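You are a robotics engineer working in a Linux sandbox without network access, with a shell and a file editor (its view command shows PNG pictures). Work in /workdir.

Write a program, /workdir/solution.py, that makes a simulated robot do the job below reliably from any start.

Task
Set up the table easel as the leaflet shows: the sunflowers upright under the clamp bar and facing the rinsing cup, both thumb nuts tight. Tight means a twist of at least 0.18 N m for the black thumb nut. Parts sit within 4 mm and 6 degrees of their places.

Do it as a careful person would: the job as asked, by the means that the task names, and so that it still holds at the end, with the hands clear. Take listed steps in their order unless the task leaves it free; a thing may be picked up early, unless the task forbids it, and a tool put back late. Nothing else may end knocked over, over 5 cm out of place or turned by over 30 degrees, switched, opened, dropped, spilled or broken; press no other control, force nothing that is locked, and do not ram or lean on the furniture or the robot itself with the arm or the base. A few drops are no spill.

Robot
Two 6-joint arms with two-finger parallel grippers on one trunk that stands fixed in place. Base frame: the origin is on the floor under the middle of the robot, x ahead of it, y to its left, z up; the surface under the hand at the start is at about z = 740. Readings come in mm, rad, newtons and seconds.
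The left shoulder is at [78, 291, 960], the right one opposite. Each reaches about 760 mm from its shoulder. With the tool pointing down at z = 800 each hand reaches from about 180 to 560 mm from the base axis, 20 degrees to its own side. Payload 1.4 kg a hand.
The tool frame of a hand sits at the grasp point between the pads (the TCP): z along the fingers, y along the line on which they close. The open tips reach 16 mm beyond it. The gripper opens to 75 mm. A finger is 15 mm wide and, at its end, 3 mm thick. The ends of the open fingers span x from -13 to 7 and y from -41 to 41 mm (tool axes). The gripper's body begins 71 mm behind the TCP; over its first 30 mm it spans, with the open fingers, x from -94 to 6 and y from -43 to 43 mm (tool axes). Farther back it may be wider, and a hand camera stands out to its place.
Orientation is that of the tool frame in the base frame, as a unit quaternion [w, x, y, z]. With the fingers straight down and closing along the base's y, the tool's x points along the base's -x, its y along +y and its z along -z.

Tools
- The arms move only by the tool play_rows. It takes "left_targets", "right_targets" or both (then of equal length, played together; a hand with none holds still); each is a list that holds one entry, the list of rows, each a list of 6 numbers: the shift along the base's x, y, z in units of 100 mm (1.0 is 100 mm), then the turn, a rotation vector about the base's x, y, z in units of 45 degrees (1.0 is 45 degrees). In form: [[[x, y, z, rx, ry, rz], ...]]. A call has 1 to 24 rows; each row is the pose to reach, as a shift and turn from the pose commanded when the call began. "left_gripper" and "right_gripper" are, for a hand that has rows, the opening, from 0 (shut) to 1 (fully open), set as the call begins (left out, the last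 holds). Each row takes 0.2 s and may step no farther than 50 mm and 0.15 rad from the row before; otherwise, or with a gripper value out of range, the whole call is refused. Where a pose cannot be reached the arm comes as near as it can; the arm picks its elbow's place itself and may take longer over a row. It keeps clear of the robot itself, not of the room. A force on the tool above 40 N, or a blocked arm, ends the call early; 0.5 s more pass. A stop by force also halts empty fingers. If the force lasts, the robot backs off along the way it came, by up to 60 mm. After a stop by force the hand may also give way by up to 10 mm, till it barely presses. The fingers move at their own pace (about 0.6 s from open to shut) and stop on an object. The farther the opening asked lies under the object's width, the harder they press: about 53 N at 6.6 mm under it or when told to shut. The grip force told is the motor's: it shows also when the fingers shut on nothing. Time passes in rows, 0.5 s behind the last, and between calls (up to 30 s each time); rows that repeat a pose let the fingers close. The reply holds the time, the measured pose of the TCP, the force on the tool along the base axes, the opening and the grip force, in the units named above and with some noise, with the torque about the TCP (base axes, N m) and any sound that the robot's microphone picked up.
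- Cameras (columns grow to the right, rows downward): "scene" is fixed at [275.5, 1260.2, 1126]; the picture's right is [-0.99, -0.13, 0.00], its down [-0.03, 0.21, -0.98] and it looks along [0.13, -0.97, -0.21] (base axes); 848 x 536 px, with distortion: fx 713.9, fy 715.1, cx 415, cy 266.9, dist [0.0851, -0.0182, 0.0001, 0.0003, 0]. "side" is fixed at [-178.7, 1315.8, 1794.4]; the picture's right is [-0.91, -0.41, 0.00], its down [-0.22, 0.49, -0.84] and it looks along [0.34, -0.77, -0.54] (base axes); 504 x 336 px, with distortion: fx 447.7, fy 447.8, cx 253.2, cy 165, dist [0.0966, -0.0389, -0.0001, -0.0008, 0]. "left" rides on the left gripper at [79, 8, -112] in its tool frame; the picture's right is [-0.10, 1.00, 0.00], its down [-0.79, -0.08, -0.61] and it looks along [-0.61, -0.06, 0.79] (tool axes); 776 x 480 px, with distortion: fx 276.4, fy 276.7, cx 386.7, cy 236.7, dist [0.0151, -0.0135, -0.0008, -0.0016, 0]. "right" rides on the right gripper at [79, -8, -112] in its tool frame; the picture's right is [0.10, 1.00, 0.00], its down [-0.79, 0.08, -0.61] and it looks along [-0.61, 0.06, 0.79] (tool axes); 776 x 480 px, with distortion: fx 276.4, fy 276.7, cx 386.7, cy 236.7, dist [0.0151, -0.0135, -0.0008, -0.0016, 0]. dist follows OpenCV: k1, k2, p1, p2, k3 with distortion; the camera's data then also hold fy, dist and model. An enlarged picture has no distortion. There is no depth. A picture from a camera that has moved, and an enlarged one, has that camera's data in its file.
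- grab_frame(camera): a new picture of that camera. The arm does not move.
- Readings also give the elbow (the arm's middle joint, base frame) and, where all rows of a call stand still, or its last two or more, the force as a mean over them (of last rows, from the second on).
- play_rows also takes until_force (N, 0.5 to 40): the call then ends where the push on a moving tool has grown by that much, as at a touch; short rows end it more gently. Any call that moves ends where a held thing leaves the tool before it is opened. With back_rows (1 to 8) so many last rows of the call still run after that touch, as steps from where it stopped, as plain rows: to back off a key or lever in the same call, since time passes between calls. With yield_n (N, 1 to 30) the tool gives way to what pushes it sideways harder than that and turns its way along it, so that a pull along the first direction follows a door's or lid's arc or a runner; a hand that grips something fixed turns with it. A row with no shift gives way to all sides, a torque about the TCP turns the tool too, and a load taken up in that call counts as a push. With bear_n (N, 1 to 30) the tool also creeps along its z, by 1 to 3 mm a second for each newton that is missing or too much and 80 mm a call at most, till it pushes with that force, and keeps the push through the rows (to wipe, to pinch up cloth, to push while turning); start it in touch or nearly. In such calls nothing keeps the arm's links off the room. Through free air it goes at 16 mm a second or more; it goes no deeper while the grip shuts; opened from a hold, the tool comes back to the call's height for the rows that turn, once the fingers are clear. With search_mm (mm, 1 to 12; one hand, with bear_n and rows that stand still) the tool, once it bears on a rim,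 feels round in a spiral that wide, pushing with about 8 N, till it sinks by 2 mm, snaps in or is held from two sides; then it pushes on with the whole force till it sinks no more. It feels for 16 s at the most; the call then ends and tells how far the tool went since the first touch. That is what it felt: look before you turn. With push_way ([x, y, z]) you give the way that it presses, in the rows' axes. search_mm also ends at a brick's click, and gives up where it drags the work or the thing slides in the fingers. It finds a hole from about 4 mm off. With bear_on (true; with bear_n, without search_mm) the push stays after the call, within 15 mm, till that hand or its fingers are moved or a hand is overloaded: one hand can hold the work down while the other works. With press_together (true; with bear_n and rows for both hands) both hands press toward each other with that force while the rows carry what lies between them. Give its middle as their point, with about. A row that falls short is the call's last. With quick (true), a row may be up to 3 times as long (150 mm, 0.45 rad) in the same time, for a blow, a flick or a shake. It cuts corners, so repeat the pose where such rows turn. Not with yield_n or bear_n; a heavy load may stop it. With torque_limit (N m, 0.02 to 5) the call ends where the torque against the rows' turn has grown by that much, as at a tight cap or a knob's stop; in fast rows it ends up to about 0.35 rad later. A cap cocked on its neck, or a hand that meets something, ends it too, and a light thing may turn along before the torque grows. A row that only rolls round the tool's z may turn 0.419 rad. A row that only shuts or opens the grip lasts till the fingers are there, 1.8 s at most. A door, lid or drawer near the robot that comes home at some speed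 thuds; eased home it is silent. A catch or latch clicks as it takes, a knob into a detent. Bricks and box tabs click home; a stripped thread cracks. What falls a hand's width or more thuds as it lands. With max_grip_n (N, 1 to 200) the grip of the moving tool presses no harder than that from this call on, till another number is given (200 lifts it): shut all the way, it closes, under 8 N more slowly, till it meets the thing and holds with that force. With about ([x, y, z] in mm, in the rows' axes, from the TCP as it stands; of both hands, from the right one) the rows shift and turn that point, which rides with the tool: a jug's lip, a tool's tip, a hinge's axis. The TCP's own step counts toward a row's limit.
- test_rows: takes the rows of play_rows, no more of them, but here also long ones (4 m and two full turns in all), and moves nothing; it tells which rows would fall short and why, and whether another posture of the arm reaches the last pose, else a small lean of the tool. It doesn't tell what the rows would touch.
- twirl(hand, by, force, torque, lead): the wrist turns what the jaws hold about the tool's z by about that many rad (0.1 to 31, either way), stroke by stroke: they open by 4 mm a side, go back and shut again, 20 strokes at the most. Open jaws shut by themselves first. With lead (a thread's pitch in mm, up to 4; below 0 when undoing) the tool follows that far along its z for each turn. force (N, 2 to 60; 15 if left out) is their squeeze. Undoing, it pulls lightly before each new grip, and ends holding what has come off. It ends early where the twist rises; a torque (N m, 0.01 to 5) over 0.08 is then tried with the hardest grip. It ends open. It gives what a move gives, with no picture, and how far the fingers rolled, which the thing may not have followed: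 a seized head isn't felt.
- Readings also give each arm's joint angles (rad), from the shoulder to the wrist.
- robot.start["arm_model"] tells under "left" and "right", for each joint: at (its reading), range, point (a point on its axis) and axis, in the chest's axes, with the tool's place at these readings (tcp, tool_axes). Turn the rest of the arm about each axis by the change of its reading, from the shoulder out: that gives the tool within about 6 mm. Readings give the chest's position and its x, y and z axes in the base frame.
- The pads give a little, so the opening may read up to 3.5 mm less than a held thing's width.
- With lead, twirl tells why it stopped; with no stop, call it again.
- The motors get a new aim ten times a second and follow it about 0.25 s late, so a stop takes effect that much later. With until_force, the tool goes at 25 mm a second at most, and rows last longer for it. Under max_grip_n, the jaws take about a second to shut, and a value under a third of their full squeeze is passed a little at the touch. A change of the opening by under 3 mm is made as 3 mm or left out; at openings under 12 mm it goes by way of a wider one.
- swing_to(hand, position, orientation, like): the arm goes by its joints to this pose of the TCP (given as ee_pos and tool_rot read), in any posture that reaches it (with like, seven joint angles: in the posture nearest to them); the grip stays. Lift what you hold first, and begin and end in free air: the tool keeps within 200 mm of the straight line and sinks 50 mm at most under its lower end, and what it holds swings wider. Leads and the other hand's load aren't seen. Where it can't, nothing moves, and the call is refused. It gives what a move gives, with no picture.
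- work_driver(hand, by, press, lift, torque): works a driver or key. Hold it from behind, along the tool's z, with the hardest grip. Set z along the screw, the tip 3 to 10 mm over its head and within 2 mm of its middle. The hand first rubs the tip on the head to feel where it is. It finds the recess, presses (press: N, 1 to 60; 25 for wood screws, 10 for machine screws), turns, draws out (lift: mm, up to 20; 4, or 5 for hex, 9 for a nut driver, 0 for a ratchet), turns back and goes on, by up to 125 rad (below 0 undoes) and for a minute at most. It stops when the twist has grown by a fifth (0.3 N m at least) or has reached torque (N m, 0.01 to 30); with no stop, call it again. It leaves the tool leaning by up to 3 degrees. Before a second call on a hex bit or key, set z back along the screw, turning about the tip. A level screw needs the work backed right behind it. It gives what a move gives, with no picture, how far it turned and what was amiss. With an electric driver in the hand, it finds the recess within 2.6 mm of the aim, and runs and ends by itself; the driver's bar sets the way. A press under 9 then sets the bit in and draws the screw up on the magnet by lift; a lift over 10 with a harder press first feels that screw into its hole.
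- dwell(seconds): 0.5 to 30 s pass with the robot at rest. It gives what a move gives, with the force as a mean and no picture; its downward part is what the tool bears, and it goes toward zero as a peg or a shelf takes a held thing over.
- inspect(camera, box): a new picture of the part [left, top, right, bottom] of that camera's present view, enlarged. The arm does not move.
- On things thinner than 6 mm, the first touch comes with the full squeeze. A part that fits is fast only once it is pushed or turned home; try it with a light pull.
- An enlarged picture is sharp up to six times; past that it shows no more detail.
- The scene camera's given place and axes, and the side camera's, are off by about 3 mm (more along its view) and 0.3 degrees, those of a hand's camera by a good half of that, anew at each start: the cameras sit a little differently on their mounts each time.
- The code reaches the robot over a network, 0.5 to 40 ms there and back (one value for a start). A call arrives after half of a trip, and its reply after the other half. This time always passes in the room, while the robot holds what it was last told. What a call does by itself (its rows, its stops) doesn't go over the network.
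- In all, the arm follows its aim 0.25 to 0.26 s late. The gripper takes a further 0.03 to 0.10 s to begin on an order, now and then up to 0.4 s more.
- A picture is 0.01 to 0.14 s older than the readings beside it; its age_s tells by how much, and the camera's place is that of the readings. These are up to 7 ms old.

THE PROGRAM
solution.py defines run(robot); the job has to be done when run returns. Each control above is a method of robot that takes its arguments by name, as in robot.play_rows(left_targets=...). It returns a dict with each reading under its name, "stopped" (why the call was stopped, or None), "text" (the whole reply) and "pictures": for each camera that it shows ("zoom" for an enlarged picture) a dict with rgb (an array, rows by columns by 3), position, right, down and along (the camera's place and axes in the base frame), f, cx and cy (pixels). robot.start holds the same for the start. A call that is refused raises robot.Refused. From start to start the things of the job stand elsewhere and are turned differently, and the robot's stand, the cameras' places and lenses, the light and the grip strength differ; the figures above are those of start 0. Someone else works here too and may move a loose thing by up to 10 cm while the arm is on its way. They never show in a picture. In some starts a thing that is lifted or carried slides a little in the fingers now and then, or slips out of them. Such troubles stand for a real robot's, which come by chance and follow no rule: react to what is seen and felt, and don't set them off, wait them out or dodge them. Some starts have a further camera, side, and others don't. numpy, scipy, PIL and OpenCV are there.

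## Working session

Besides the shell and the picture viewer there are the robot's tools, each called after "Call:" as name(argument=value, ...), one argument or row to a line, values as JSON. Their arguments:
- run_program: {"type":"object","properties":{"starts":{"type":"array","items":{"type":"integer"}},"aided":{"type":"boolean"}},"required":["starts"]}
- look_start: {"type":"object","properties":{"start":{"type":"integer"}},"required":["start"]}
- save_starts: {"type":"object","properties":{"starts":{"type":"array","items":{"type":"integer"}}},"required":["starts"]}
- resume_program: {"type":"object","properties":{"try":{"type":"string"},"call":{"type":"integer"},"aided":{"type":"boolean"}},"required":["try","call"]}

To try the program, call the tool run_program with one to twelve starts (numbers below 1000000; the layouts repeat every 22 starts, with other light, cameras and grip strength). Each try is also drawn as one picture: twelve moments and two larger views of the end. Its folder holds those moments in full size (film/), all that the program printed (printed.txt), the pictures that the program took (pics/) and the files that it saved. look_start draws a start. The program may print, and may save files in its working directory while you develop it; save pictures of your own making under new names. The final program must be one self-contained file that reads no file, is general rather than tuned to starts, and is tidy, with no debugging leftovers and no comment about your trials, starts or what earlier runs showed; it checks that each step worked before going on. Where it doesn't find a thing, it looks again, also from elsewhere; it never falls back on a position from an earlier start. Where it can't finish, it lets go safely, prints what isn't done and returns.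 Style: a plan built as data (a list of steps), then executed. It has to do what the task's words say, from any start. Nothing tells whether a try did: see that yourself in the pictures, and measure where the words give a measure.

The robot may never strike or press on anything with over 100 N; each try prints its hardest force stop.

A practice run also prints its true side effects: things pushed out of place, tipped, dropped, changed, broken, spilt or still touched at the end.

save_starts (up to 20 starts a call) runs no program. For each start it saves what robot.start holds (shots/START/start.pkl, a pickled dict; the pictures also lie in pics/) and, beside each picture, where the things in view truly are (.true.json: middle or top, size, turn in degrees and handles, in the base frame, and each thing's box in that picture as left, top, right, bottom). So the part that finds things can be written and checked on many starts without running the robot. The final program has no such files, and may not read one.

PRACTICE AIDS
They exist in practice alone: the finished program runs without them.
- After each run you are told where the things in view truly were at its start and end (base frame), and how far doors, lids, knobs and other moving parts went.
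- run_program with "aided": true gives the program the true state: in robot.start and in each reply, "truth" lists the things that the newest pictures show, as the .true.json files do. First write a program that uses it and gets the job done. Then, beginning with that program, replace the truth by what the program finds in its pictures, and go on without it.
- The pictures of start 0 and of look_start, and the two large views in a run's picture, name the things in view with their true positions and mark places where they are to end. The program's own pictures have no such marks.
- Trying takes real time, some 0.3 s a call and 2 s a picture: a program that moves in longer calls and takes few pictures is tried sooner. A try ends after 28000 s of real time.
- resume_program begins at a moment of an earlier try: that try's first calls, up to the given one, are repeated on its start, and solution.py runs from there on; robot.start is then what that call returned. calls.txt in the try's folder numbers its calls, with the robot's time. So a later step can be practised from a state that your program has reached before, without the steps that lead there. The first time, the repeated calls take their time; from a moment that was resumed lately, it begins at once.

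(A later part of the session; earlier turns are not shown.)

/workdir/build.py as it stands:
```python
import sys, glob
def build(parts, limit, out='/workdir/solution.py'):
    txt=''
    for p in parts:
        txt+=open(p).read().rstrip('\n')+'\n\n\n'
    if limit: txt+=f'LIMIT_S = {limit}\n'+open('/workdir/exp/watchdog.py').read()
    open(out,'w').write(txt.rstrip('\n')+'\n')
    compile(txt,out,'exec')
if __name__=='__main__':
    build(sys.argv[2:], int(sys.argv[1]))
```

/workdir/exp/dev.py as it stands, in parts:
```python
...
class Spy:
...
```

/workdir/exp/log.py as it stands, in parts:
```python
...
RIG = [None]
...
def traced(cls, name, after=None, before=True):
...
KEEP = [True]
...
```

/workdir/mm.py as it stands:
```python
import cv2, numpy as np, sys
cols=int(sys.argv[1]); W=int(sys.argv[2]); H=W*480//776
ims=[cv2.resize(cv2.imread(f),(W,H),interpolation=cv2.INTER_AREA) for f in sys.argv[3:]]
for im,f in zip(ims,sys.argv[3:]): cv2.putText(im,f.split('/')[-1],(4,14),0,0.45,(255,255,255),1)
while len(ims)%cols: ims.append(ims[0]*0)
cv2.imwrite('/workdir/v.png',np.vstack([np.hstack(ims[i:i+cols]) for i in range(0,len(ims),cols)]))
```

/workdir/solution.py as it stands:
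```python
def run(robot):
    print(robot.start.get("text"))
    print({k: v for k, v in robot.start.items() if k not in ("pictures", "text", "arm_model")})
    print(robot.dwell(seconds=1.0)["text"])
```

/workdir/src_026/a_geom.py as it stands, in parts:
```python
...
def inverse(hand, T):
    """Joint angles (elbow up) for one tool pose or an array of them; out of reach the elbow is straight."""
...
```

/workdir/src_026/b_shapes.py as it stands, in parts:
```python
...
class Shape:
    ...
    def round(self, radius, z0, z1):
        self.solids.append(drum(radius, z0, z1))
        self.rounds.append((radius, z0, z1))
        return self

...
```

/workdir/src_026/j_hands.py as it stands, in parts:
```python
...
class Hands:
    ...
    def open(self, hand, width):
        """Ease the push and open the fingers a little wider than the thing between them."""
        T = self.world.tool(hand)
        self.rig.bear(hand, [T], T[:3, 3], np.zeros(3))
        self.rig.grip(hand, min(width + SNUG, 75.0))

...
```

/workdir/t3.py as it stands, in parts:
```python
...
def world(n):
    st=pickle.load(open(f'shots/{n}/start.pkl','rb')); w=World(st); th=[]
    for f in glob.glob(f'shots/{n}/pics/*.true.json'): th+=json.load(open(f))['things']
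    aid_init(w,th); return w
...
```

```bash
cd /workdir; cp final_026.py solution.py; wc -l exp/*.py; cat exp/log.py exp/y2.py exp/watchdog.py; cat exp/dev.py
```

```text
   24 exp/aid.py
   68 exp/calib1.py
   74 exp/dev.py
   32 exp/dims.py
   88 exp/log.py
   18 exp/watchdog.py
   37 exp/x1.py
   16 exp/x2.py
   30 exp/x3.py
   18 exp/x4.py
   38 exp/x5.py
   20 exp/x6.py
   41 exp/y1.py
   59 exp/y2.py
  563 total
import functools
_T0 = time.time()
def _desc(a):
    if isinstance(a, Part): return a.name
    if isinstance(a, Hold): return f"<{a.hand} pad {apply(a.tool, PAD).round()} z {a.tool[:3, 2].round(1)} tilt {a.tilt / DEG:.0f} s {a.score:.1f}>"
    if isinstance(a, Haul): return f'<{a.hand} from {apply(a.tools[0], FINGERTIPS[0]).round()} to {apply(a.tools[-1], FINGERTIPS[0]).round()} z {a.tools[0][:3, 2].round(1)} end {_desc(a.end)}>'
    if isinstance(a, np.ndarray): return f'({a[:3, 3].round()} {yaw_of(a) / DEG:.0f})' if a.shape == (4, 4) else f'arr{a.shape}'
    if isinstance(a, (list, tuple)): return '[' + ' '.join(map(_desc, a)) + ']'
    return f'{a:.2f}' if isinstance(a, float) else str(a)
RIG = [None]
def stamp():
    r = RIG[0]; return f"[{r.robot.n} {r.reply['time']:.0f}s {time.time() - _T0:.0f}r]"
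def traced(cls, name, after=None, before=True):
    f = getattr(cls, name)
    @functools.wraps(f)
    def g(self, *a, **k):
        if before: print(stamp(), name, ' '.join(map(_desc, a)), flush=True)
        r = f(self, *a, **k)
        if after: after(self, r, *a, **k)
        return r
    setattr(cls, name, g)
HANDS = [None]
def state(hand):
    H = HANDS[0]; p = H.world.held(hand); r = H.rig.reply
    if not p or p.name not in SEATS: return ''
    try: h = H.height(p)
    except TypeError: return ''
    D = inv(H.seat(p, h)) @ H.world.place(p)
    return f"h {h:.1f} d {D[:2, 3]} r {rotvec(D[:3, :3]) / DEG} F {np.array(r[hand + '_contact_force'])} M {np.array(r[hand + '_ft_torque'])}"
def inhand(hand):
    H = HANDS[0]; p = H.world.held(hand); D = pose(-PAD) @ p.local @ H.grips[hand].tool @ pose(PAD)
    return f"inhand {D[:3, 3]} {rotvec(D[:3, :3]) / DEG} foot {H.world.place(H.foot)[:2, 3]} {yaw_of(H.world.place(H.foot)) / DEG:.1f}"
for _n in ('lose', 'trace', 'lift_out', 'grasp', 'put_down', 'haul', 'move_foot', 'bring', 'align', 'sink', 'release', 'park', 'station'): traced(Hands, _n)
traced(Hands, 'shut', lambda s, r, p, h, *a: print('   shut', s.world.opening[h.hand], s.rig.reply[h.hand + '_grasp_force']), False)
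traced(Hands, 'review', lambda s, r, h, *a, **k: print('  ', inhand(h), state(h)[:45]), False)
traced(Hands, 'inspect', lambda s, r, p, c: print('   SEATED', p.name, np.array(s.misfit(p, 0.0)), rel(s.world, p, s.foot)), False)
traced(Rig, "bear", lambda s, r, h, poses, point, force, **k: s.world.held(h) and print(f"     bear {len(poses)} {-force[2]:.0f}N", state(h)), False)
traced(Rig, 'settle', lambda s, r, h, *a: print(f'     settle {r:.2f}', state(h)), False)
_reconsider = Eyes.reconsider
def _reconsider_logged(self, parts, verdicts, before):
    if all(v.clear for v in verdicts): return verdicts
    n = RIG[0].robot.n; keep, KEEP[0] = KEEP[0], False; w = self.world; was = {p: w.place(p) for p in parts}
    if keep: pickle.dump(dict(world=world_dump(w), before=before, parts=[p.name for p in parts], views=[({**{a: b for a, b in v.__dict__.items() if a not in ('rgb', 'smooth')}, 'png': cv2.imencode('.png', v.rgb)[1]}, c) for v, c in self.views]), open(f'case{n:04d}.pkl', 'wb'))
    r = _reconsider(self, parts, verdicts, before); KEEP[0] = keep
    print('     DOUBT', n, '; '.join(f"{p.name} {a.best:.2f}/{a.found:.0f} -> {b.best:.2f}/{b.found:.0f} {b.clear} moved {np.abs(apply(w.place(p), p.shape.corners) - apply(was[p], p.shape.corners)).max():.1f}" for p, a, b in zip(parts, verdicts, r) if not a.clear))
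    if keep and r is not verdicts:
        for k, (v, c) in enumerate(self.views): cv2.imwrite(f'o{n:04d}_{k}.jpg', overlay(w, v, c), [cv2.IMWRITE_JPEG_QUALITY, 85])
    return r
Eyes.reconsider = _reconsider_logged
def world_dump(w):
    return dict(world={a: b for a, b in w.__dict__.items() if a not in ('parts', 'lens')},
                lens={c: {a: b for a, b in v.__dict__.items() if a not in ('rgb', 'smooth')} for c, v in w.lens.items()},
                parts={c: {**{a: b for a, b in p.__dict__.items() if a not in ('shape', 'parent')}, 'parent': ('P', p.parent.name) if isinstance(p.parent, Part) else p.parent} for c, p in w.parts.items()})
KEEP = [True]
def _saw(w, r, view, camera, parts=None):
    n = RIG[0].robot.n
    print(f'     see {n} {camera}', ' '.join(f'{k}:{f.found:.2f}' for k, f in r.items()))
    if KEEP[0]: cv2.imwrite(f'o{n:04d}.jpg', overlay(w, view, camera), [cv2.IMWRITE_JPEG_QUALITY, 85])
traced(World, 'see', _saw, False)
traced(Rig, 'grip', lambda s, r, h, o, *a, **k: print(f"     grip {o:.0f} -> {s.world.opening[h]} {s.reply[h + '_grasp_force']}N t {s.reply['time']}"), False)
traced(Finder, 'scan', lambda s, r, *a: print('   scanned:', ' '.join(f"{p.name}{apply(s.world.place(p), p.shape.middle).round().astype(int).tolist()}{yaw_of(s.world.place(p)) / DEG:.0f}".replace(' ', '') if p.sure else p.name + ':?' for p in s.world.parts.values())), False)
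traced(Job, 'recover')
traced(Wrench, 'start'); traced(Wrench, 'tighten'); traced(Wrench, 'approach')
def _turned(s, r, hand, seat, tool, start, end, press, **k):
    D = inv(seat) @ s.world.tool(hand) @ inv(tool); rep = s.rig.reply; lever = s.world.tool(hand)[:3, 3] - seat[:3, 3]
    tw = rep[hand + '_ft_torque'][2] + np.cross(lever / 1000, rep[hand + '_contact_force'])[2]
    print(f"     TURN {end / DEG:.0f} got {-yaw_of(D) / DEG:.1f} d {D[:3, 3]} tilt {math.acos(min(D[2, 2], 1)) / DEG:.1f} F {np.array(rep[hand + '_contact_force'])} M {np.array(rep[hand + '_ft_torque'])} tw {tw:.2f} w {rep[hand + '_width']} {'SOUND ' + rep['text'][-80:] if 'sound' in rep['text'].lower() else ''}")
traced(Wrench, 'turn', _turned, False)
traced(Wrench, 'take', lambda s, r, p, hold, h, f: print(stamp(), f"TAKE h {h:.2f} seen {s.hands.height(p):.1f} w {s.world.opening[hold.hand]} foot {s.world.place(s.hands.foot)[:2, 3]} {yaw_of(s.world.place(s.hands.foot)) / DEG:.1f} q {(s.world.q[hold.hand] / DEG).round()}"), False)
def _sited(s, r, here, names, patience=12):
    if patience == 12:
        site = r[1][1][-1] if r[1] else here
        print(stamp(), f'SITE {_desc(here)} -> {_desc(site)} score {r[0]:.1f} evals {len(s.ratings)}', ' '.join(f'{n}:{s.ratings.get((site.tobytes(), n), 0):.1f}' for n in names))
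traced(Siting, 'best', _sited, False)
def succeeds(text, action, *arguments, tries=1):
    for _ in range(tries):
        try:
            action(*arguments); return True
        except Setback as trouble:
            print(f"{text}: {trouble}")
        except Exception as trouble:
            traceback.print_exc(file=sys.stdout); print(f"make BUG {text}: {trouble!r}")
    return False
def _played(s, r, hand, poses, *a, **k):
    if r: print('   STOPPED', r, '| aim', (inverse(hand, poses[-1]) / DEG).round(), 'is', (s.world.q[hand] / DEG).round(), 'raw', s.reply[hand + '_joint angles'], 'poses', len(poses), '|', s.reply.get('text', '')[:300].replace('\n', ' '))
    if r and KEEP[0]: pickle.dump((hand, np.array(poses), {a: b for a, b in s.reply.items() if a != 'pictures'}), open(f'stop{s.robot.n:04d}.pkl', 'wb'))
traced(Rig, 'play', _played, False)
traced(Siting, 'early_move', lambda s, r, *a: r and print(f'   EARLY {r.part.name} {type(r).__name__} -> {r.score:.1f}'), False)
import sys, traceback, os
RESUME = {}
UNTIL = open('/workdir/until.txt').read().strip() if os.path.exists('/workdir/until.txt') else None
def snapshot(job, name, k):
    parts = job.rig, job.eyes, job.finder
    robot, views, reply = job.rig.robot, job.eyes.views, job.rig.reply
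    job.rig.robot, job.eyes.views = None, []
    job.rig.reply = {a: b for a, b in reply.items() if a not in ('pictures', 'truth')}
    w = job.world
    d = dict(k=k, n=robot.n, world={a: b for a, b in w.__dict__.items() if a not in ('parts', 'lens')},
             lens={c: {a: b for a, b in v.__dict__.items() if a not in ('rgb', 'smooth')} for c, v in w.lens.items()},
             parts={c: {**{a: b for a, b in p.__dict__.items() if a not in ('shape', 'parent')}, 'parent': ('P', p.parent.name) if isinstance(p.parent, Part) else p.parent} for c, p in w.parts.items()},
             drives={h: dict(v.__dict__) for h, v in job.rig.drives.items()}, rim=job.planner.rim, patches=job.finder.patches,
             grips={h: tuple(v) for h, v in job.hands.grips.items()}, reply=job.rig.reply)
    pickle.dump(d, open(name + '.pkl', 'wb')); print(f'## saved {name} at call {robot.n}')
    job.rig.robot, job.eyes.views, job.rig.reply = robot, views, reply
def restore(robot, path):
    path, _, lost = path.partition('+')
    d = pickle.load(open(path, 'rb'))
    class First: start = pickle.load(open('/workdir/shots/0/start.pkl', 'rb'))
    job = Job(First); w = job.world; job.rig.robot = Spy(robot, d['n']); job.rig.reply = d['reply']
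    w.__dict__.update(d['world']); w.lens = {}
    for c, v in d['lens'].items(): w.lens[c] = View.__new__(View); w.lens[c].__dict__.update(v)
    job.eyes.fixed = [c for c in ('scene', 'side') if c in w.lens]
    for c, v in d['parts'].items():
        w.parts[c].__dict__.update(v)
        if isinstance(v['parent'], tuple): w.parts[c].parent = w.parts[v['parent'][1]]
    for h, v in d['drives'].items(): job.rig.drives[h].__dict__.update(v)
    job.planner.rim, job.finder.patches, job.hands.grips = d['rim'], d['patches'], {h: Hold(*v) for h, v in d['grips'].items()}
    if type(robot).__name__ == 'Mock': robot.adopt(job.rig)
    if lost:
        job.rig.read(robot.start); p = w.parts[lost]; p.last = np.array([520., -200, 1000])
        p.rest, p.local, p.parent, p.sure, p.dropped = p.local, None, None, False, True
        for h in SIDE: job.rig.drives[h].reset(w.q[h])
    return job, d['k']
_bring = Hands.bring
def _bring_and_save(self, hand):
    _bring(self, hand); snapshot(JOB[0], 'over_' + self.world.held(hand).name, JOB[1])
Hands.bring = _bring_and_save
JOB = [None, 0]
def run(robot):
    out = sys.stdout; sys.stdout = open('log.txt', 'w', buffering=1); last = 'done'
    path = open('/workdir/resume.txt').read().strip() if 'arm_model' not in robot.start or robot.start['time'] > 0.5 else None
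    try:
        if not path and int(robot.start['pictures']['scene']['rgb'][::50, ::50].sum()) % 2 and type(robot).__name__ != 'Mock':
            robot.start['pictures'].pop('side', None)
        job, first = restore(robot, path) if path else (Job(Spy(robot)), 0)
        last += '' if 'side' in job.world.lens else ' (no side)'
        RIG[0], HANDS[0], JOB[0] = job.rig, job.hands, job
        for k, step in list(enumerate(PLAN))[first:]:
            if UNTIL and step.part == UNTIL: break
            JOB[1] = k; print('=====', stamp(), step.text)
            if not job.carry_out(step): last = 'GAVE UP: ' + step.text; break
            snapshot(job, f'step{k:02d}', k + 1)
    except BaseException:
        traceback.print_exc(file=sys.stdout); last = 'CRASH: ' + traceback.format_exc().strip().split('\n')[-1]
    sys.stdout = out
    setbacks = [l.strip()[-75:] for l in open('log.txt') if any(l.startswith(s.text + ':') for s in PLAN) or l.startswith(('make ', 'let go'))]
    print(last, '|', len(setbacks), 'setbacks', setbacks[:2])
import os as _os, signal as _signal, threading as _threading, faulthandler as _fh, sys as _sys
_run_inner = run
def run(robot):
    def _boom(*a):
        raise SystemExit('WATCHDOG')
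    def _kill():
        print('WATCHDOG kill', flush=True); _fh.dump_traceback(file=_sys.__stderr__); _os._exit(3)
    try:
        _signal.signal(_signal.SIGALRM, _boom); _signal.alarm(LIMIT_S)
    except ValueError:
        pass
    _t = _threading.Timer(LIMIT_S + 20, _kill); _t.daemon = True; _t.start()
    try:
        _run_inner(robot)
    finally:
        _t.cancel()
        try: _signal.alarm(0)
        except ValueError: pass
import pickle, time
np.set_printoptions(precision=2, suppress=True, linewidth=170)
class Spy:
    def __init__(s, robot, n=0):
        s._r, s.start, s.n, s.truth, s.last = robot, robot.start, n, {}, None
    def __getattr__(s, k):
        f = getattr(s._r, k)
        if not callable(f) or k == 'Refused': return f
        def call(**kw):
            r = f(**kw); s.n += 1; s.last = r
            if r.get('truth'): s.truth = r['truth']
            if r.get('stopped'): print(f'  [{s.n}] {k} stopped:', r['stopped'])
            return r
        return call
def save_state(rig, name, extra=None):
    w = rig.world
    d = dict(x=w.x, P=w.P, q=w.q, play=w.play, mount=w.mount, opening=w.opening, n=rig.robot.n, extra=extra,
             lens={k: {a: b for a, b in v.__dict__.items() if a not in ('rgb', 'smooth')} for k, v in w.lens.items()},
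             parts={k: {**{a: b for a, b in p.__dict__.items() if a not in ('shape', 'parent')}, 'parent': ('P', p.parent.name) if isinstance(p.parent, Part) else p.parent} for k, p in w.parts.items()},
             drives={h: dict(d.__dict__) for h, d in rig.drives.items()}, wextra={k: v for k, v in w.__dict__.items() if k in ('table',)})
    pickle.dump(d, open(name + '.pkl', 'wb')); print(f'## saved {name} at call {rig.robot.n}')
def load_state(robot, path):
    d = pickle.load(open(path, 'rb'))
    w = World(pickle.load(open('/workdir/shots/0/start.pkl', 'rb')))
    for k in ('x', 'P', 'q', 'play', 'mount', 'opening'): setattr(w, k, d[k])
    w.__dict__.update(d.get('wextra', {}))
    w.lens = {}
    for k, v in d['lens'].items():
        w.lens[k] = View.__new__(View); w.lens[k].__dict__.update(v)
    for k, v in d['parts'].items():
        w.parts[k].__dict__.update(v)
        if isinstance(v['parent'], tuple): w.parts[k].parent = w.parts[v['parent'][1]]
    rig = Rig(Spy(robot, d['n']), w)
    for h, v in d['drives'].items(): rig.drives[h].__dict__.update(v)
    return rig, d['extra']
def shot(rig, cam, points, name, parts=None, learn=True):
    w = rig.world
    box = None if points is None else w.lens[cam].box(apply(inv(w.camera(cam)), np.array(points, float)))
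    if points is not None and box is None: print('  not in view', cam, name); return
    v = rig.picture(cam, box); r = w.see(v, cam, parts) if learn else {}
    cv2.imwrite(f'o_{name}.png', overlay(w, v, cam)); cv2.imwrite(f'r_{name}.png', v.rgb[:, :, ::-1])
    print('  shot', name, cam, {k: round(f.found, 2) for k, f in r.items()})
    return r
def cube(c, r): return np.array(c) + r * np.vstack([np.eye(3), -np.eye(3)])
def rel(w, a, b, point=(0, 0, 0)):
    T = inv(w.place(b)) @ w.place(a); s = np.sqrt(np.diag(w.spread(a, b, apply(w.place(a), point))))
    return f'{apply(T, point)} rot {rotvec(T[:3, :3]) / DEG} sd {s[:3]} {s[3:] / DEG}'
def feel(rig, h):
    r = rig.reply; return f"F {np.array(r[h + '_contact_force'])} M {np.array(r[h + '_ft_torque'])} w {r[h + '_width']} g {r[h + '_grasp_force']} t {r['time']}"
def goto(rig, h, T, **kw):
    w = rig.world; p = w.held(h); t = time.time()
    sp = Space(w, h, w.opening[h], [(p.shape, p.local)] if p else [])
    q = w.joints(h, T)
    assert slack(q) > 0, (h, q / DEG)
    way = sp.route(w.q[h], q)
    print(f'  route {h} {None if way is None else len(way)} {time.time() - t:.2f}s clear {sp.clearance(np.array([w.q[h], q]))}')
    assert way is not None
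    return rig.follow(h, way[1:], **kw)
def aimcam(w, h, eye, target):
    best = None
    for a in np.arange(0, 2 * math.pi, 0.1):
        z = unit(np.array(target, float) - eye); x = unit(np.cross(z, EZ)); R = np.column_stack([x, np.cross(z, x), z]) @ rot(EZ * a) @ rot(-EX * 0.35)
        T = pose(eye, R) @ inv(w.mount[h]); q = w.joints(h, T); s = min(slack(q), 0.3) - 0.02 * abs(wrap(a))
        if best is None or s > best[0]: best = (s, T)
    return best[1]
_load_state = load_state
def load_state(robot, path):
    rig, extra = _load_state(robot, path)
    if type(robot).__name__ == 'Mock': robot.adopt(rig)
    return rig, extra
def _spread(self, a, b, point):
    J = np.linalg.solve(carry(pose(point)), self.sensitivity(a) - self.sensitivity(b))
    return J @ self.P @ J.T
World.spread = _spread
```

```bash
cd /workdir; cat > exp/light.py <<'E'
KEEP[0] = False
CALLS = []
_spy_getattr = Spy.__getattr__
def _spy_logged(s, k):
    f = _spy_getattr(s, k)
    if not callable(f) or k == 'Refused': return f
    def call(**kw):
        r = f(**kw)
        d = RIG[0].drives if RIG[0] else {}
        CALLS.append((s.n, k, kw, {a: b for a, b in r.items() if a != 'pictures'}, {h: (v.aim.copy(), v.lead.copy()) for h, v in d.items()}))
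        return r
    return call
Spy.__getattr__ = _spy_logged
def _trailed(s, r, hand, poses, *a, **k):
    trail = (inverse(hand, poses[-1]) - s.world.q[hand]) / DEG
    if np.abs(trail).max() > 4: print('   TRAIL', s.robot.n, hand, trail.round(1), 'lead', (s.drives[hand].lead[:, 0] / DEG).round(1), 'q', (s.world.q[hand] / DEG).round())
traced(Rig, 'play', _trailed, False)
_run_plain = run
def run(robot):
    try: _run_plain(robot)
    finally: pickle.dump(CALLS, open('calls.pkl', 'wb'))
E
sed -i "s/if not path and int(robot.start/if not path and HIDE_SIDE and int(robot.start/; s/^RESUME = {}/RESUME = {}\nHIDE_SIDE = False/" exp/y2.py
cat > l.sh <<'E'
#!/bin/bash
cd /workdir; python3 build.py ${1:-9000} src/*.py exp/aid.py exp/dev.py exp/log.py exp/y2.py exp/light.py
E
chmod +x l.sh; ./l.sh; export OMP_NUM_THREADS=1 OPENBLAS_NUM_THREADS=1; time timeout 560 python3 mock.py 1 2>&1 | tail -3; tail -3 /tmp/mk1/log.txt; ls /tmp/mk1 | head -30; nproc
```

```text
done | 0 setbacks []
1 580 2963 76
[575 0s 74r] park left
[579 0s 76r] park right
## saved step13 at call 580
log.txt
step00.pkl
step01.pkl
step02.pkl
step03.pkl
step04.pkl
step05.pkl
step06.pkl
step07.pkl
step08.pkl
step09.pkl
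step10.pkl
step11.pkl
step12.pkl
step13.pkl
1
real	1m16.174s
user	1m14.265s
sys	0m1.826s
```

Call:
run_program(
  starts=[37,38,43,44,45],
)

```text
start 37: the program ran to its end; ended at 1113 s after 883 calls; force stops 0; side effects: none; picture: runs/028_start37/film.png
truly, at the start (base frame, mm): easel foot middle [463.0, -251.0, 760.0], turned 175.0 degrees; easel upright middle [420.0, -111.0, 747.0], turned -89.0 degrees; easel upright middle [365.0, -60.0, 747.0], turned -90.0 degrees; easel ledge middle [336.0, -541.0, 753.0], turned 80.0 degrees; sunflower canvas middle [488.0, -584.0, 811.0], turned -54.0 degrees; dark clamp bar middle [254.0, -309.0, 749.0], turned 77.0 degrees; easel head bar middle [496.0, 98.0, 747.0], turned 74.0 degrees; rinsing cup middle [236.0, -152.0, 765.0], turned -89.0 degrees; black thumb nut middle [529.0, -63.0, 747.0], turned 13.0 degrees; black thumb nut middle [240.0, 158.0, 747.0], turned -131.0 degrees; canvas block middle [488.0, -584.0, 749.0], turned -54.0 degrees
truly, at the end (base frame, mm): easel foot middle [449.0, -227.0, 760.0], turned 58.0 degrees; easel upright middle [460.0, -164.0, 874.0], turned -122.0 degrees; easel upright middle [397.0, -265.0, 874.0], turned -122.0 degrees; easel ledge middle [437.0, -220.0, 819.0], turned 58.0 degrees; sunflower canvas middle [448.0, -225.0, 883.0], turned 58.0 degrees; dark clamp bar middle [439.0, -221.0, 949.0], turned 58.0 degrees; easel head bar middle [429.0, -215.0, 987.0], turned 59.0 degrees; rinsing cup middle [491.0, -254.0, 771.0], turned 100.0 degrees; black thumb nut middle [460.0, -164.0, 1001.0], turned 80.0 degrees; black thumb nut middle [397.0, -265.0, 1001.0], turned 151.0 degrees; black rim ring middle [320.0, 550.0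, 748.0], turned -90.0 degrees; canvas block middle [487.0, -583.0, 749.0], turned -54.0 degrees; slotted turntable middle [465.0, 675.0, 760.0], turned -90.0 degrees
done | 2 setbacks ['slide the ledge down the uprights: the ledge slipped out of the fingers', 'put the head bar on the studs: the head slipped out of the fingers']

start 38: the program ran to its end; ended at 1122 s after 994 calls; force stops 0; side effects: none; picture: runs/028_start38/film.png
truly, at the start (base frame, mm): easel foot middle [472.0, -86.0, 760.0], turned -99.0 degrees; easel upright middle [341.0, 77.0, 747.0], turned -88.0 degrees; easel upright middle [454.0, 139.0, 747.0], turned -86.0 degrees; easel ledge middle [277.0, -188.0, 753.0], turned -88.0 degrees; sunflower canvas middle [485.0, -357.0, 811.0], turned -101.0 degrees; dark clamp bar middle [322.0, -450.0, 749.0], turned -68.0 degrees; easel head bar middle [294.0, 279.0, 747.0], turned 115.0 degrees; rinsing cup middle [416.0, 326.0, 765.0], turned -120.0 degrees; black thumb nut middle [657.0, 289.0, 747.0], turned 120.0 degrees; black thumb nut middle [572.0, 196.0, 747.0], turned 70.0 degrees; canvas block middle [485.0, -357.0, 749.0], turned -101.0 degrees; black rim ring middle [320.0, 750.0, 748.0], turned -90.0 degrees
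truly, at the end (base frame, mm): easel foot middle [435.0, -50.0, 760.0], turned -89.0 degrees; easel upright middle [459.0, 10.0, 873.0], turned -89.0 degrees; easel upright middle [461.0, -109.0, 873.0], turned -89.0 degrees; easel ledge middle [449.0, -49.0, 819.0], turned -89.0 degrees; sunflower canvas middle [438.0, -50.0, 883.0], turned -89.0 degrees; dark clamp bar middle [448.0, -49.0, 949.0], turned -89.0 degrees; easel head bar middle [459.0, -49.0, 987.0], turned 90.0 degrees; rinsing cup middle [385.0, -51.0, 771.0], turned -107.0 degrees; black thumb nut middle [461.0, -109.0, 1001.0], turned 134.0 degrees; black thumb nut middle [459.0, 10.0, 1001.0], turned 101.0 degrees; black rim ring middle [320.0, 750.0, 748.0], turned -90.0 degrees; canvas block middle [485.0, -357.0, 749.0], turned -101.0 degrees
done | 2 setbacks ['put the first upright into the foot: the post is not where it was expected', 'tighten the first thumb nut: the nut does not go on its stud']

start 43: the program ran to its end; ended at 1114 s after 927 calls; force stops 0; side effects: none; picture: runs/028_start43/film.png
truly, at the start (base frame, mm): easel foot middle [483.0, -152.0, 760.0], turned 118.0 degrees; easel upright middle [517.0, 23.0, 747.0], turned -88.0 degrees; easel upright middle [449.0, 85.0, 747.0], turned -90.0 degrees; easel ledge middle [304.0, -456.0, 753.0], turned -87.0 degrees; sunflower canvas middle [571.0, -423.0, 811.0], turned -130.0 degrees; dark clamp bar middle [424.0, -426.0, 749.0], turned -82.0 degrees; easel head bar middle [517.0, 186.0, 747.0], turned -177.0 degrees; rinsing cup middle [655.0, 281.0, 765.0], turned 35.0 degrees; black thumb nut middle [342.0, 299.0, 747.0], turned -44.0 degrees; black thumb nut middle [587.0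, 136.0, 747.0], turned 63.0 degrees; black rim ring middle [370.0, 700.0, 748.0], turned -90.0 degrees; canvas block middle [571.0, -423.0, 749.0], turned -130.0 degrees
truly, at the end (base frame, mm): easel foot middle [452.0, -92.0, 760.0], turned 147.0 degrees; easel upright middle [389.0, -79.0, 874.0], turned -33.0 degrees; easel upright middle [490.0, -144.0, 874.0], turned -33.0 degrees; easel ledge middle [445.0, -103.0, 819.0], turned 147.0 degrees; sunflower canvas middle [451.0, -93.0, 883.0], turned 148.0 degrees; dark clamp bar middle [447.0, -101.0, 949.0], turned 147.0 degrees; easel head bar middle [440.0, -110.0, 987.0], turned 148.0 degrees; rinsing cup middle [480.0, -50.0, 771.0], turned -53.0 degrees; black thumb nut middle [491.0, -143.0, 1001.0], turned -83.0 degrees; black thumb nut middle [390.0, -78.0, 1001.0], turned 9.0 degrees; canvas block middle [568.0, -422.0, 749.0], turned -130.0 degrees
done | 1 setbacks ['slide the clamp bar onto the canvas: the clamp slipped out of the fingers']

start 44: the program ran to its end; ended at 1075 s after 875 calls; force stops 0; side effects: none; picture: runs/028_start44/film.png
truly, at the start (base frame, mm): easel foot middle [542.0, -96.0, 760.0], turned -98.0 degrees; easel upright middle [417.0, 58.0, 747.0], turned -92.0 degrees; easel upright middle [513.0, 146.0, 747.0], turned -99.0 degrees; easel ledge middle [311.0, -426.0, 753.0], turned 90.0 degrees; sunflower canvas middle [433.0, -385.0, 811.0], turned -106.0 degrees; dark clamp bar middle [351.0, -131.0, 749.0], turned -60.0 degrees; easel head bar middle [441.0, 364.0, 747.0], turned 48.0 degrees; rinsing cup middle [423.0, 242.0, 765.0], turned -160.0 degrees; black thumb nut middle [305.0, 150.0, 747.0], turned -152.0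 degrees; black thumb nut middle [296.0, 233.0, 747.0], turned 144.0 degrees; canvas block middle [433.0, -385.0, 749.0], turned -106.0 degrees
truly, at the end (base frame, mm): easel foot middle [418.0, 37.0, 760.0], turned -62.0 degrees; easel upright middle [468.0, -4.0, 873.0], turned -62.0 degrees; easel upright middle [412.0, 101.0, 873.0], turned -61.0 degrees; easel ledge middle [431.0, 44.0, 819.0], turned -62.0 degrees; sunflower canvas middle [421.0, 37.0, 883.0], turned -62.0 degrees; dark clamp bar middle [429.0, 43.0, 949.0], turned -62.0 degrees; easel head bar middle [439.0, 49.0, 987.0], turned -62.0 degrees; rinsing cup middle [374.0, 13.0, 771.0], turned -134.0 degrees; black thumb nut middle [468.0, -4.0, 1001.0], turned -180.0 degrees; black thumb nut middle [412.0, 101.0, 1001.0], turned -151.0 degrees; canvas block middle [424.0, -331.0, 749.0], turned -99.0 degrees; black rim ring middle [370.0, 750.0, 748.0], turned -90.0 degrees
done | 1 setbacks ['slide the ledge down the uprights: the ledge is not where it was expected']

start 45: the program ran to its end; ended at 1081 s after 863 calls; force stops 0; side effects: none; picture: runs/028_start45/film.png
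truly, at the start (base frame, mm): easel foot middle [450.0, -96.0, 760.0], turned 176.0 degrees; easel upright middle [411.0, 91.0, 747.0], turned -73.0 degrees; easel upright middle [411.0, 197.0, 747.0], turned -87.0 degrees; easel ledge middle [688.0, -363.0, 753.0], turned -62.0 degrees; sunflower canvas middle [538.0, -328.0, 811.0], turned -93.0 degrees; dark clamp bar middle [421.0, -351.0, 749.0], turned -119.0 degrees; easel head bar middle [527.0, 380.0, 747.0], turned -60.0 degrees; rinsing cup middle [598.0, 200.0, 765.0], turned 103.0 degrees; black thumb nut middle [317.0, 276.0, 747.0], turned 73.0 degrees; black thumb nut middle [639.0, -1.0, 747.0], turned -106.0 degrees; canvas block middle [538.0, -328.0, 749.0], turned -93.0 degrees
truly, at the end (base frame, mm): easel foot middle [455.0, -98.0, 760.0], turned -166.0 degrees; easel upright middle [404.0, -136.0, 874.0], turned -166.0 degrees; easel upright middle [519.0, -106.0, 874.0], turned -165.0 degrees; easel ledge middle [459.0, -111.0, 819.0], turned -166.0 degrees; sunflower canvas middle [457.0, -99.0, 883.0], turned -166.0 degrees; dark clamp bar middle [458.0, -109.0, 949.0], turned -166.0 degrees; easel head bar middle [461.0, -121.0, 987.0], turned -166.0 degrees; rinsing cup middle [444.0, -49.0, 771.0], turned 26.0 degrees; black thumb nut middle [519.0, -106.0, 1001.0], turned 10.0 degrees; black thumb nut middle [404.0, -135.0, 1001.0], turned -107.0 degrees; black rim ring middle [370.0, 800.0, 748.0], turned -90.0 degrees; canvas block middle [538.0, -328.0, 749.0], turned -93.0 degrees
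done | 0 setbacks []
```

```bash
cd /workdir; for n in 37 38 43 44 45; do echo == $n; grep -c TRAIL runs/028_start$n/log.txt; grep TRAIL runs/028_start$n/log.txt | awk 'NR%8==1' | head -20; done
```

```text
== 37
43
   TRAIL 153 right [ 0.2  1.1 -0.8 -1.9  4.4 -0. ] lead [ 0.   0.  -0.2  0.1 -0.   0. ] q [-13.  21. 139.   5.  37.  70.]
   TRAIL 577 right [ 0.1  2.8  2.2  6.8 -0.7 -1.1] lead [-0.1  0.  -0.1 -0.   0.2  0.1] q [ 10. -22. 128.  21. -10.  -5.]
   TRAIL 594 right [ 0.8  2.2  2.5  2.5 -4.1 -2.2] lead [-0.1  0.3 -0.4  0.4  0.1  0.1] q [-11.  -8. 115.  41.  44.  51.]
   TRAIL 607 right [ 0.4  2.6  2.4  5.6 -2.6 -1.8] lead [-0.1  0.3 -0.4  0.4  0.1  0.1] q [ -2. -20. 127.  23.  21.  20.]
   TRAIL 799 right [ 0.3  3.   2.7  5.3 -1.7  0.2] lead [-0.1  0.  -0.2  0.2  0.1  0. ] q [ 17.   1. 106.  26.   8.  12.]
   TRAIL 807 right [-0.   3.   1.4  4.9  1.4 -0.7] lead [-0.1  0.  -0.2  0.2  0.1  0. ] q [ 30.   8.  97.  39. -35. -34.]
== 38
42
   TRAIL 648 left [ 0.5  3.   2.4  4.1 -3.6 -0.1] lead [-0.1 -0.1 -0.1  0.2  0.2  0.3] q [-47.  19.  87.  30.  37.  31.]
   TRAIL 656 left [ 0.1  3.6  1.8  7.8 -0.2 -0.9] lead [-0.1 -0.1 -0.1  0.2  0.2  0.3] q [-34.  11.  99.  15. -10. -10.]
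   TRAIL 664 left [-0.   3.6  1.8  4.7  2.7 -1.3] lead [-0.1 -0.1 -0.1  0.2  0.2  0.3] q [-25.  27.  74.  45. -44. -50.]
   TRAIL 680 left [ 0.6  2.6  3.   5.3 -4.5 -2.1] lead [-0.  -0.2 -0.2  0.3  0.1  0.3] q [-45.  15.  93.  23.  32.  23.]
   TRAIL 915 right [ 0.   3.3  1.8  7.9  0.1 -0.6] lead [-0.1 -0.1 -0.1  0.1  0.1 -0.1] q [ 31.   1. 111.  15. -17. -11.]
   TRAIL 939 right [ 1.1  2.8  2.8  4.5 -3.9 -0.9] lead [-0.1 -0.  -0.2  0.1  0.1  0.2] q [ 17.   5. 104.  23.  29.  26.]
== 43
47
   TRAIL 145 right [-0.2  1.6  0.2  5.2 -0.4 -0.4] lead [ 0.1 -0.2 -0.4 -0.5 -0.1 -0.1] q [ 26.  30. 151. -68.   0.  -1.]
   TRAIL 638 right [ 0.1  3.6  2.5  6.4  0.5 -0.2] lead [-0.2 -0.2  0.1 -0.1  0.3  0.3] q [ 24.  11.  99.  24. -16. -12.]
   TRAIL 656 right [ 0.7  2.5  3.   3.5 -4.8 -1.4] lead [-0.1 -0.1 -0.3  0.4  0.4  0.5] q [ 9. 21. 84. 43. 40. 39.]
   TRAIL 847 right [ 0.3  2.6  2.7  4.8 -2.3 -0.5] lead [-0.1 -0.  -0.3  0.3  0.2  0.3] q [ 24.  -1. 112.  26.  24.  20.]
   TRAIL 855 right [-0.2  2.8  1.7  5.3  0.9 -0.9] lead [-0.1 -0.  -0.3  0.3  0.2  0.3] q [ 41.  -1. 111.  27. -27. -23.]
   TRAIL 874 right [ 0.4  2.4  2.9  4.7 -3.4 -1.6] lead [-0.1  0.1 -0.4  0.3  0.3  0.2] q [ 22.   2. 108.  31.  32.  29.]
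== 44
44
   TRAIL 135 right [ 1.1  2.5  1.  -0.9  4.1  1.1] lead [ 0.3  0.4 -0.3  0.6  2.6  0.5] q [ 21.  69.  47.  71.  46. 100.]
   TRAIL 574 left [ 0.2  3.3  1.9  7.1 -0.5 -1.7] lead [-0.1 -0.1 -0.1 -0.   0.1  0.1] q [-27.  -8. 118.  16. -12. -13.]
   TRAIL 595 left [ 0.3  2.4  2.8  5.4 -3.4 -2.8] lead [-0.1 -0.4  0.3 -0.3  0.   0.1] q [-41.  -5. 115.  20.  29.  21.]
   TRAIL 793 right [ 0.6  3.1  2.8  4.5 -2.9  0.1] lead [-0.1 -0.1 -0.1  0.1  0.2  0.2] q [28. 19. 89. 25. 31. 22.]
   TRAIL 801 right [ 0.2  2.9  1.9  6.8  0.8 -0.6] lead [-0.1 -0.1 -0.1  0.1  0.2  0.2] q [ 41.  16.  93.  20. -18. -17.]
   TRAIL 818 right [ 0.8  2.7  3.1  4.  -4.3 -1.1] lead [-0.1 -0.1 -0.   0.1  0.3  0. ] q [25. 25. 78. 39. 43. 38.]
== 45
35
   TRAIL 122 left [-0.1  2.5  0.4  4.2 -0.6  0.1] lead [ 0.  -0.3 -0.4 -0.5 -0.1  0. ] q [-43.  43. 120. -66. -32.  -6.]
   TRAIL 576 right [ 0.2  3.4  1.7  6.7 -0.4 -0.7] lead [-0.  -0.2 -0.3  0.1 -0.1 -0.3] q [ 26.  13.  96.  18. -11.  -7.]
   TRAIL 584 right [ 0.2  3.5  0.5  4.3  2.2 -1. ] lead [-0.  -0.2 -0.3  0.1 -0.1 -0.3] q [ 35.  32.  65.  55. -48. -54.]
   TRAIL 788 right [ 0.2  2.9  2.7  5.1 -1.4 -1.2] lead [ 0.1  0.2 -0.6  0.4 -0.  -0. ] q [ 24. -13. 122.  19.   7.   7.]
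   TRAIL 796 right [-0.1  3.   0.9  4.2  1.4 -0.8] lead [ 0.1  0.2 -0.6  0.4 -0.  -0. ] q [ 40.  -2. 109.  36. -42. -41.]
```

```bash
cd /workdir; grep -v "^     " runs/028_start44/log.txt | cut -c1-330 | head -120
```

```text
===== [0 0s 1r] find the parts
   scanned: foot[541,-105,760]-99 leaflet[789,-95,872]-101 canvas[431,-392,811]-106 block[431,-393,749]-106 ledge[309,-435,753]90 post1[512,138,747]-100 post2[417,50,747]-92 clamp[350,-139,749]-61 head[440,357,747]48 cup[422,236,765]0 nut1[295,226,747]0 nut2[305,143,746]-1
   scanned: foot[541,-108,760]-99 leaflet[789,-97,872]-101 canvas[431,-395,811]-106 block[431,-396,749]-106 ledge[309,-437,753]90 post1[511,135,747]-100 post2[417,47,747]-92 clamp[350,-142,749]-61 head[440,354,747]48 cup[423,233,765]3 nut1[295,223,747]0 nut2[304,141,746]-0
## saved step00 at call 21
===== [21 15s 38r] stand the foot within reach
[21 15s 51r] SITE ([ 566. -112.  740.] -99) -> ([ 566. -112.  740.] -99) score -15.9 evals 16 post1:-2.3 post2:-0.7 ledge:-40.0 canvas:-1.5 clamp:-4.0 head:-40.0 nut1:-40.0 nut2:-0.9 cup:-0.1
## saved step01 at call 21
===== [21 15s 51r] lay the other parts within reach
[21 15s 68r] SITE ([ 566. -112.  740.] -99) -> ([425.  50. 740.] -60) score -12.9 evals 14 ledge:-3.6 canvas:-5.0 clamp:-0.4 head:-0.5 nut1:-0.8 nut2:-0.9 cup:-0.1
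## saved step02 at call 21
===== [21 15s 68r] put the first upright into the foot
[21 15s 69r] grasp post1 <left pad [  0.  -4. 135.] z [0. 1. 0.] tilt 0 s -2.3>
   shut 17.2 53.1
   inhand [2.24 0.02 3.27] [ 0.02  0.55 -0.17] foot [ 562.79 -110.75] -98.6 h 38.2 d [-178.48 -221.84] r [-90.5    0.81  
[33 40s 87r] bring left
[36 48s 96r] station right post1 arr(3, 6)
   inhand [ 7.65  0.08 -0.54] [-0.06  1.02 -0.09] foot [ 562.46 -109.48] -98.6 h 57.7 d [ 3.89 -8.28] r [-1.    0.49 -1.01] 
## saved over_post1 at call 41
[41 52s 103r] align left post1 36.00 0.50
   inhand [ 7.59  0.1  -1.07] [-0.16  0.96 -0.05] foot [ 562.32 -109.9 ] -98.7 h 39.7 d [ 3.1  -4.93] r [-0.42  0.2  -0.47] 
[48 56s 108r] sink left post1 39.00 10.00
[48 56s 108r] sink left post1 31.00 2.50
   inhand [ 8.2   0.12 -0.55] [-0.17  1.23  0.06] foot [ 562.57 -110.29] -99.0 h 34.9 d [0.6  0.47] r [ 0.3  -0.18  0.21] F 
[57 64s 120r] sink left post1 0 10.00
   inhand [ 9.28  0.13 -0.34] [-0.14  1.37  0.1 ] foot [ 561.39 -110.14] -100.2 h 0.4 d [0.39 0.43] r [ 0.14 -0.23  1.08] F [
[68 72s 135r] release left foot
   SEATED post1 [0.49 1.05] [-59.68   0.24   3.71] rot [ 0.01 -0.15  1.04] sd [0.21 0.47 0.15] [0.38 0.16 0.27]
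## saved step03 at call 73
===== [73 75s 140r] put the second upright into the foot
[73 75s 140r] grasp post2 <left pad [  0.  -4. 135.] z [0. 1. 0.] tilt 0 s -0.7>
   shut 17.2 53.1
   inhand [-0.96 -0.03 -0.89] [-0.19 -0.28 -0.27] foot [ 562.13 -109.07] -100.2 h 38.1 d [-172.37 -303.08] r [-90.28  -6.11  
[86 87s 153r] bring left
[86 87s 153r] park right
[91 102s 168r] station right post2 arr(3, 6)
   inhand [ 4.43  0.09 -2.71] [-0.19  0.04 -0.13] foot [ 562.07 -108.89] -100.3 h 55.3 d [-2.24 -3.8 ] r [-0.84  0.52 -0.29] 
## saved over_post2 at call 96
[96 105s 175r] align left post2 36.00 0.50
   inhand [ 4.38  0.14 -2.83] [-0.18 -0.01 -0.07] foot [ 562.29 -108.84] -100.2 h 41.0 d [-1.35 -1.39] r [-0.34  0.52 -0.05] 
[105 110s 183r] sink left post2 39.00 10.00
[105 110s 183r] sink left post2 31.00 2.50
[108 114s 188r] sink left post2 0 10.00
[117 124s 201r] release left foot
   SEATED post2 [0.35 0.19] [60.13 -0.17  3.73] rot [-0.19 -0.    0.02] sd [0.2  0.35 0.15] [0.26 0.15 0.29]
## saved step04 at call 122
===== [122 127s 206r] stand the easel within reach
[122 127s 212r] SITE ([ 562. -109.  740.] -101) -> ([425.  50. 740.] -60) score -13.1 evals 14 ledge:-3.6 canvas:-5.2 clamp:-0.4 head:-0.6 nut1:-0.8 nut2:-0.9 cup:-0.1
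[122 127s 212r] move_foot <right pad [95.  0. 32.] z [-0.7  0.  -0.7] tilt 0 s -3.9> arr(15, 4, 4)
[122 127s 212r] park left
[126 143s 222r] grasp foot <right pad [95.  0. 32.] z [-0.7  0.  -0.7] tilt 0 s -3.9>
   shut 43.6 52.9
   TRAIL 135 right [ 1.1  2.5  1.  -0.9  4.1  1.1] lead [ 0.3  0.4 -0.3  0.6  2.6  0.5] q [ 21.  69.  47.  71.  46. 100.]
[135 154s 237r] release right None
## saved step05 at call 140
===== [140 157s 244r] slide the ledge down the uprights
[140 157s 244r] grasp ledge <right pad [  0. -11.  14.] z [ 0.3  0.  -1. ] tilt 0 s -0.4>
[146 169s 253r] lose ledge
slide the ledge down the uprights: the ledge is not where it was expected
[146 169s 253r] recover 0
   scanned: foot[412,29,760]-61 leaflet[786,-94,872]-101 canvas[427,-392,811]-106 block[427,-393,749]-106 ledge[305,-377,753]90 post1[405,94,873]-60 post2[464,-11,873]-60 clamp[346,-138,749]-61 head[437,357,747]48 cup[419,235,765]-1 nut1[292,227,747]0 nut2[301,144,747]-0
[151 169s 260r] grasp ledge <right pad [  0. -11.  15.] z [ 0.5  0.  -0.9] tilt 0 s -0.5>
   shut 49.6 52.9
   inhand [-0.34  0.1   1.67] [-0.06  0.41  0.16] foot [434.2   41.09] -60.5 h -29.0 d [ 295.87 -326.49] r [ -0.16  -0.4  
[160 178s 269r] put_down right ([ 311. -360.  740.] -90)
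   inhand [-0.22  0.18  1.7 ] [0.1  0.54 0.2 ] foot [434.21  41.12] -60.5 h -26.9 d [ 285.87 -305.97] r [ -0.18   0.42 
[169 194s 286r] release right None
[174 197s 291r] grasp ledge <left pad [-96. -11.  15.] z [ 0.6  0.  -0.8] tilt 0 s -1.5>
[174 197s 291r] park right
   shut 49.6 53.3
   inhand [-1.16 -0.18  0.1 ] [-0.04 -0.21 -0.02] foot [434.1   41.04] -60.5 h -57.3 d [ 273.83 -305.36] r [ -0.67   3.95 
[189 218s 309r] bring left
[191 224s 317r] station right ledge arr(3, 6)
   inhand [-0.65 -0.14  0.12] [-0.02  2.49  0.01] foot [434.35  40.58] -60.7 h 217.2 d [-6.8 -2.5] r [-0.8   3.82  0.19] F
## saved over_ledge at call 196
[196 229s 327r] align left ledge 196.60 2.50
   inhand [-0.51 -0.15  0.03] [-0.06  2.48  0.03] foot [434.15  40.59] -60.7 h 201.8 d [-0.69 -3.09] r [-0.51  0.36 -0.39]
[202 232s 334r] sink left ledge 199.60 10.00
[203 232s 335r] sink left ledge 191.60 2.50
[206 235s 339r] align left ledge 174.00 0.50
   inhand [-0.36 -0.16 -0.08] [-0.09  2.49  0.03] foot [434.15  40.57] -60.6 h 179.3 d [-1.13  0.72] r [-0.12  0.3   0.21]
[215 240s 349r] sink left ledge 177.00 10.00
[215 240s 349r] sink left ledge 169.00 2.50
[220 246s 358r] sink left ledge 0 10.00
[239 264s 387r] release left foot
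   SEATED ledge [0.61 1.58] [ 0.9  -0.31 66.  ] rot [ 1.58 -0.03  0.06] sd [0.13 0.16 0.12] [0.08 0.13 0.06]
## saved step06 at call 245
===== [245 267s 392r] stand the canvas in the ledge
[245 267s 393r] grasp canvas <left pad [-83.   0. 118.] z [ 1.   0.  -0.3] tilt 25 s -5.2>
[245 267s 393r] park right
   shut 14.4 27.6
   inhand [-10.74  -0.21   3.48] [-0.08 -0.39 -0.24] foot [434.43  40.31] -60.5 h -55.2 d [ 361.18 -208.48] r [ 20.37  -7.16 
[260 286s 412r] bring left
[263 294s 420r] station right canvas arr(3, 6)
   inhand [-15.96  -0.19  -4.67] [-0.08 -0.    0.12] foot [434.63  40.52] -60.5 h 40.3 d [-10.3   -2.57] r [-0.62  2.   -0.17
## saved over_canvas at call 268
[268 297s 427r] align left canvas 14.80 0.70
   inhand [-16.31  -0.19  -5.34] [-0.05  0.04  0.23] foot [434.79  40.46] -60.5 h 19.8 d [-1.95  2.96] r [0.05 0.23 0.48] F [
[277 302s 435r] sink left canvas 17.80 10.00
[277 302s 435r] sink left canvas 9.80 2.50
[280 306s 442r] sink left canvas 0 10.00
   TRAIL 283 left [-0.2  1.3  1.5  4.2  0.7 -0.4] lead [-0.1 -0.5 -0.2 -1.1 -0.4  0.1] q [-17.  -6. 155. -39. -40. -20.]
[283 309s 446r] release left foot
   SEATED canvas [1.67 0.43] [  1.77 -21.66  77.74] rot [ 1.64  0.17 -0.37] sd [0.26 0.54 0.61] [0.3  0.19 0.12]
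## saved step07 at call 289
===== [289 312s 452r] slide the clamp bar onto the canvas
[289 312s 453r] grasp clamp <left pad [  0. -12.  14.] z [ 0.5  0.  -0.9] tilt 0 s -0.4>
[289 312s 453r] park right
   shut 51.2 53.5
   inhand [-0.01 -0.1   1.36] [0.63 0.07 0.13] foot [434.73  40.24] -60.5 h -169.9 d [ 110.36 -151.93] r [-0.31  0.91 -
[301 326s 466r] bring left
[303 332s 472r] station right clamp arr(3, 6)
   inhand [ 0.18 -0.03  1.29] [0.73 0.27 0.08] foot [434.97  40.4 ] -60.5 h 95.1 d [1.33 0.34] r [ 0.63 -0.07  0.11] F 
## saved over_clamp at call 308
[308 336s 480r] align left clamp 62.40 2.50
   inhand [ 0.23 -0.04  1.36] [0.77 0.22 0.03] foot [434.94  40.72] -60.6 h 69.4 d [1.15 0.58] r [-0.01  0.19 -0.04] F 
[313 338s 486r] sink left clamp 65.40 10.00
[315 340s 489r] sink left clamp 57.40 2.50
[320 346s 496r] align left clamp 39.80 0.50
   inhand [ 0.1  -0.    1.42] [0.79 0.07 0.  ] foot [434.89  40.83] -60.6 h 46.7 d [0.54 0.42] r [-0.11 -0.07 -0.06] F 
[329 350s 503r] sink left clamp 42.80 10.00
```

```bash
cd /workdir; sed -n '/stand the canvas in the ledge/,/bring left/p' runs/028_start44/log.txt | cut -c1-250; ls runs/028_start44/pics | grep png | awk -F_ '$1>=255 && $1<=310' | tr '\n' ' '; sed -n 245,262p runs/028_start44/calls.txt
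```

```text
===== [245 267s 392r] stand the canvas in the ledge
[245 267s 393r] grasp canvas <left pad [-83.   0. 118.] z [ 1.   0.  -0.3] tilt 25 s -5.2>
[245 267s 393r] park right
     see 251 left block:1.00 canvas:1.00
     see 252 scene post1:0.94 post2:0.94 ledge:0.93 block:0.98 clamp:0.89 canvas:1.00
     see 254 left block:0.98 canvas:1.00
     settle 1.12 
     grip 0 -> 14.4 27.6N t 284.8
   shut 14.4 27.6
     see 259 left block:0.38 canvas:0.83
     see 260 scene post1:0.94 post2:0.88 ledge:0.98 block:0.26 clamp:0.97 canvas:0.99
   inhand [-10.74  -0.21   3.48] [-0.08 -0.39 -0.24] foot [434.43  40.31] -60.5 h -55.2 d [ 361.18 -208.48] r [ 20.37  -7.16 
[260 286s 412r] bring left
271_zoom.png 272_zoom.png 273_zoom.png 280_zoom.png 281_zoom.png 283_zoom.png 289_zoom.png 290_zoom.png 295_zoom.png 296_zoom.png 297_zoom.png 298_zoom.png 300_zoom.png 301_zoom.png 302_zoom.png 303_zoom.png 245 267.4 s inspect
246 271.9 s play_rows
247 273.6 s play_rows
248 275.2 s play_rows
249 277.5 s play_rows
250 279.1 s play_rows
251 279.1 s inspect
252 279.1 s inspect
253 280.3 s play_rows
254 280.4 s inspect
255 281.5 s play_rows
256 284.1 s play_rows
257 284.8 s play_rows
258 286.4 s play_rows
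259 286.4 s inspect
260 286.4 s inspect
261 290.3 s play_rows
262 292.6 s play_rows
```

```bash
cd /workdir; R=runs/028_start44/pics; python3 mm.py 3 640 $R/280_zoom.png $R/281_zoom.png $R/283_zoom.png $R/289_zoom.png $R/290_zoom.png $R/295_zoom.png
```

```text
(no output)
```

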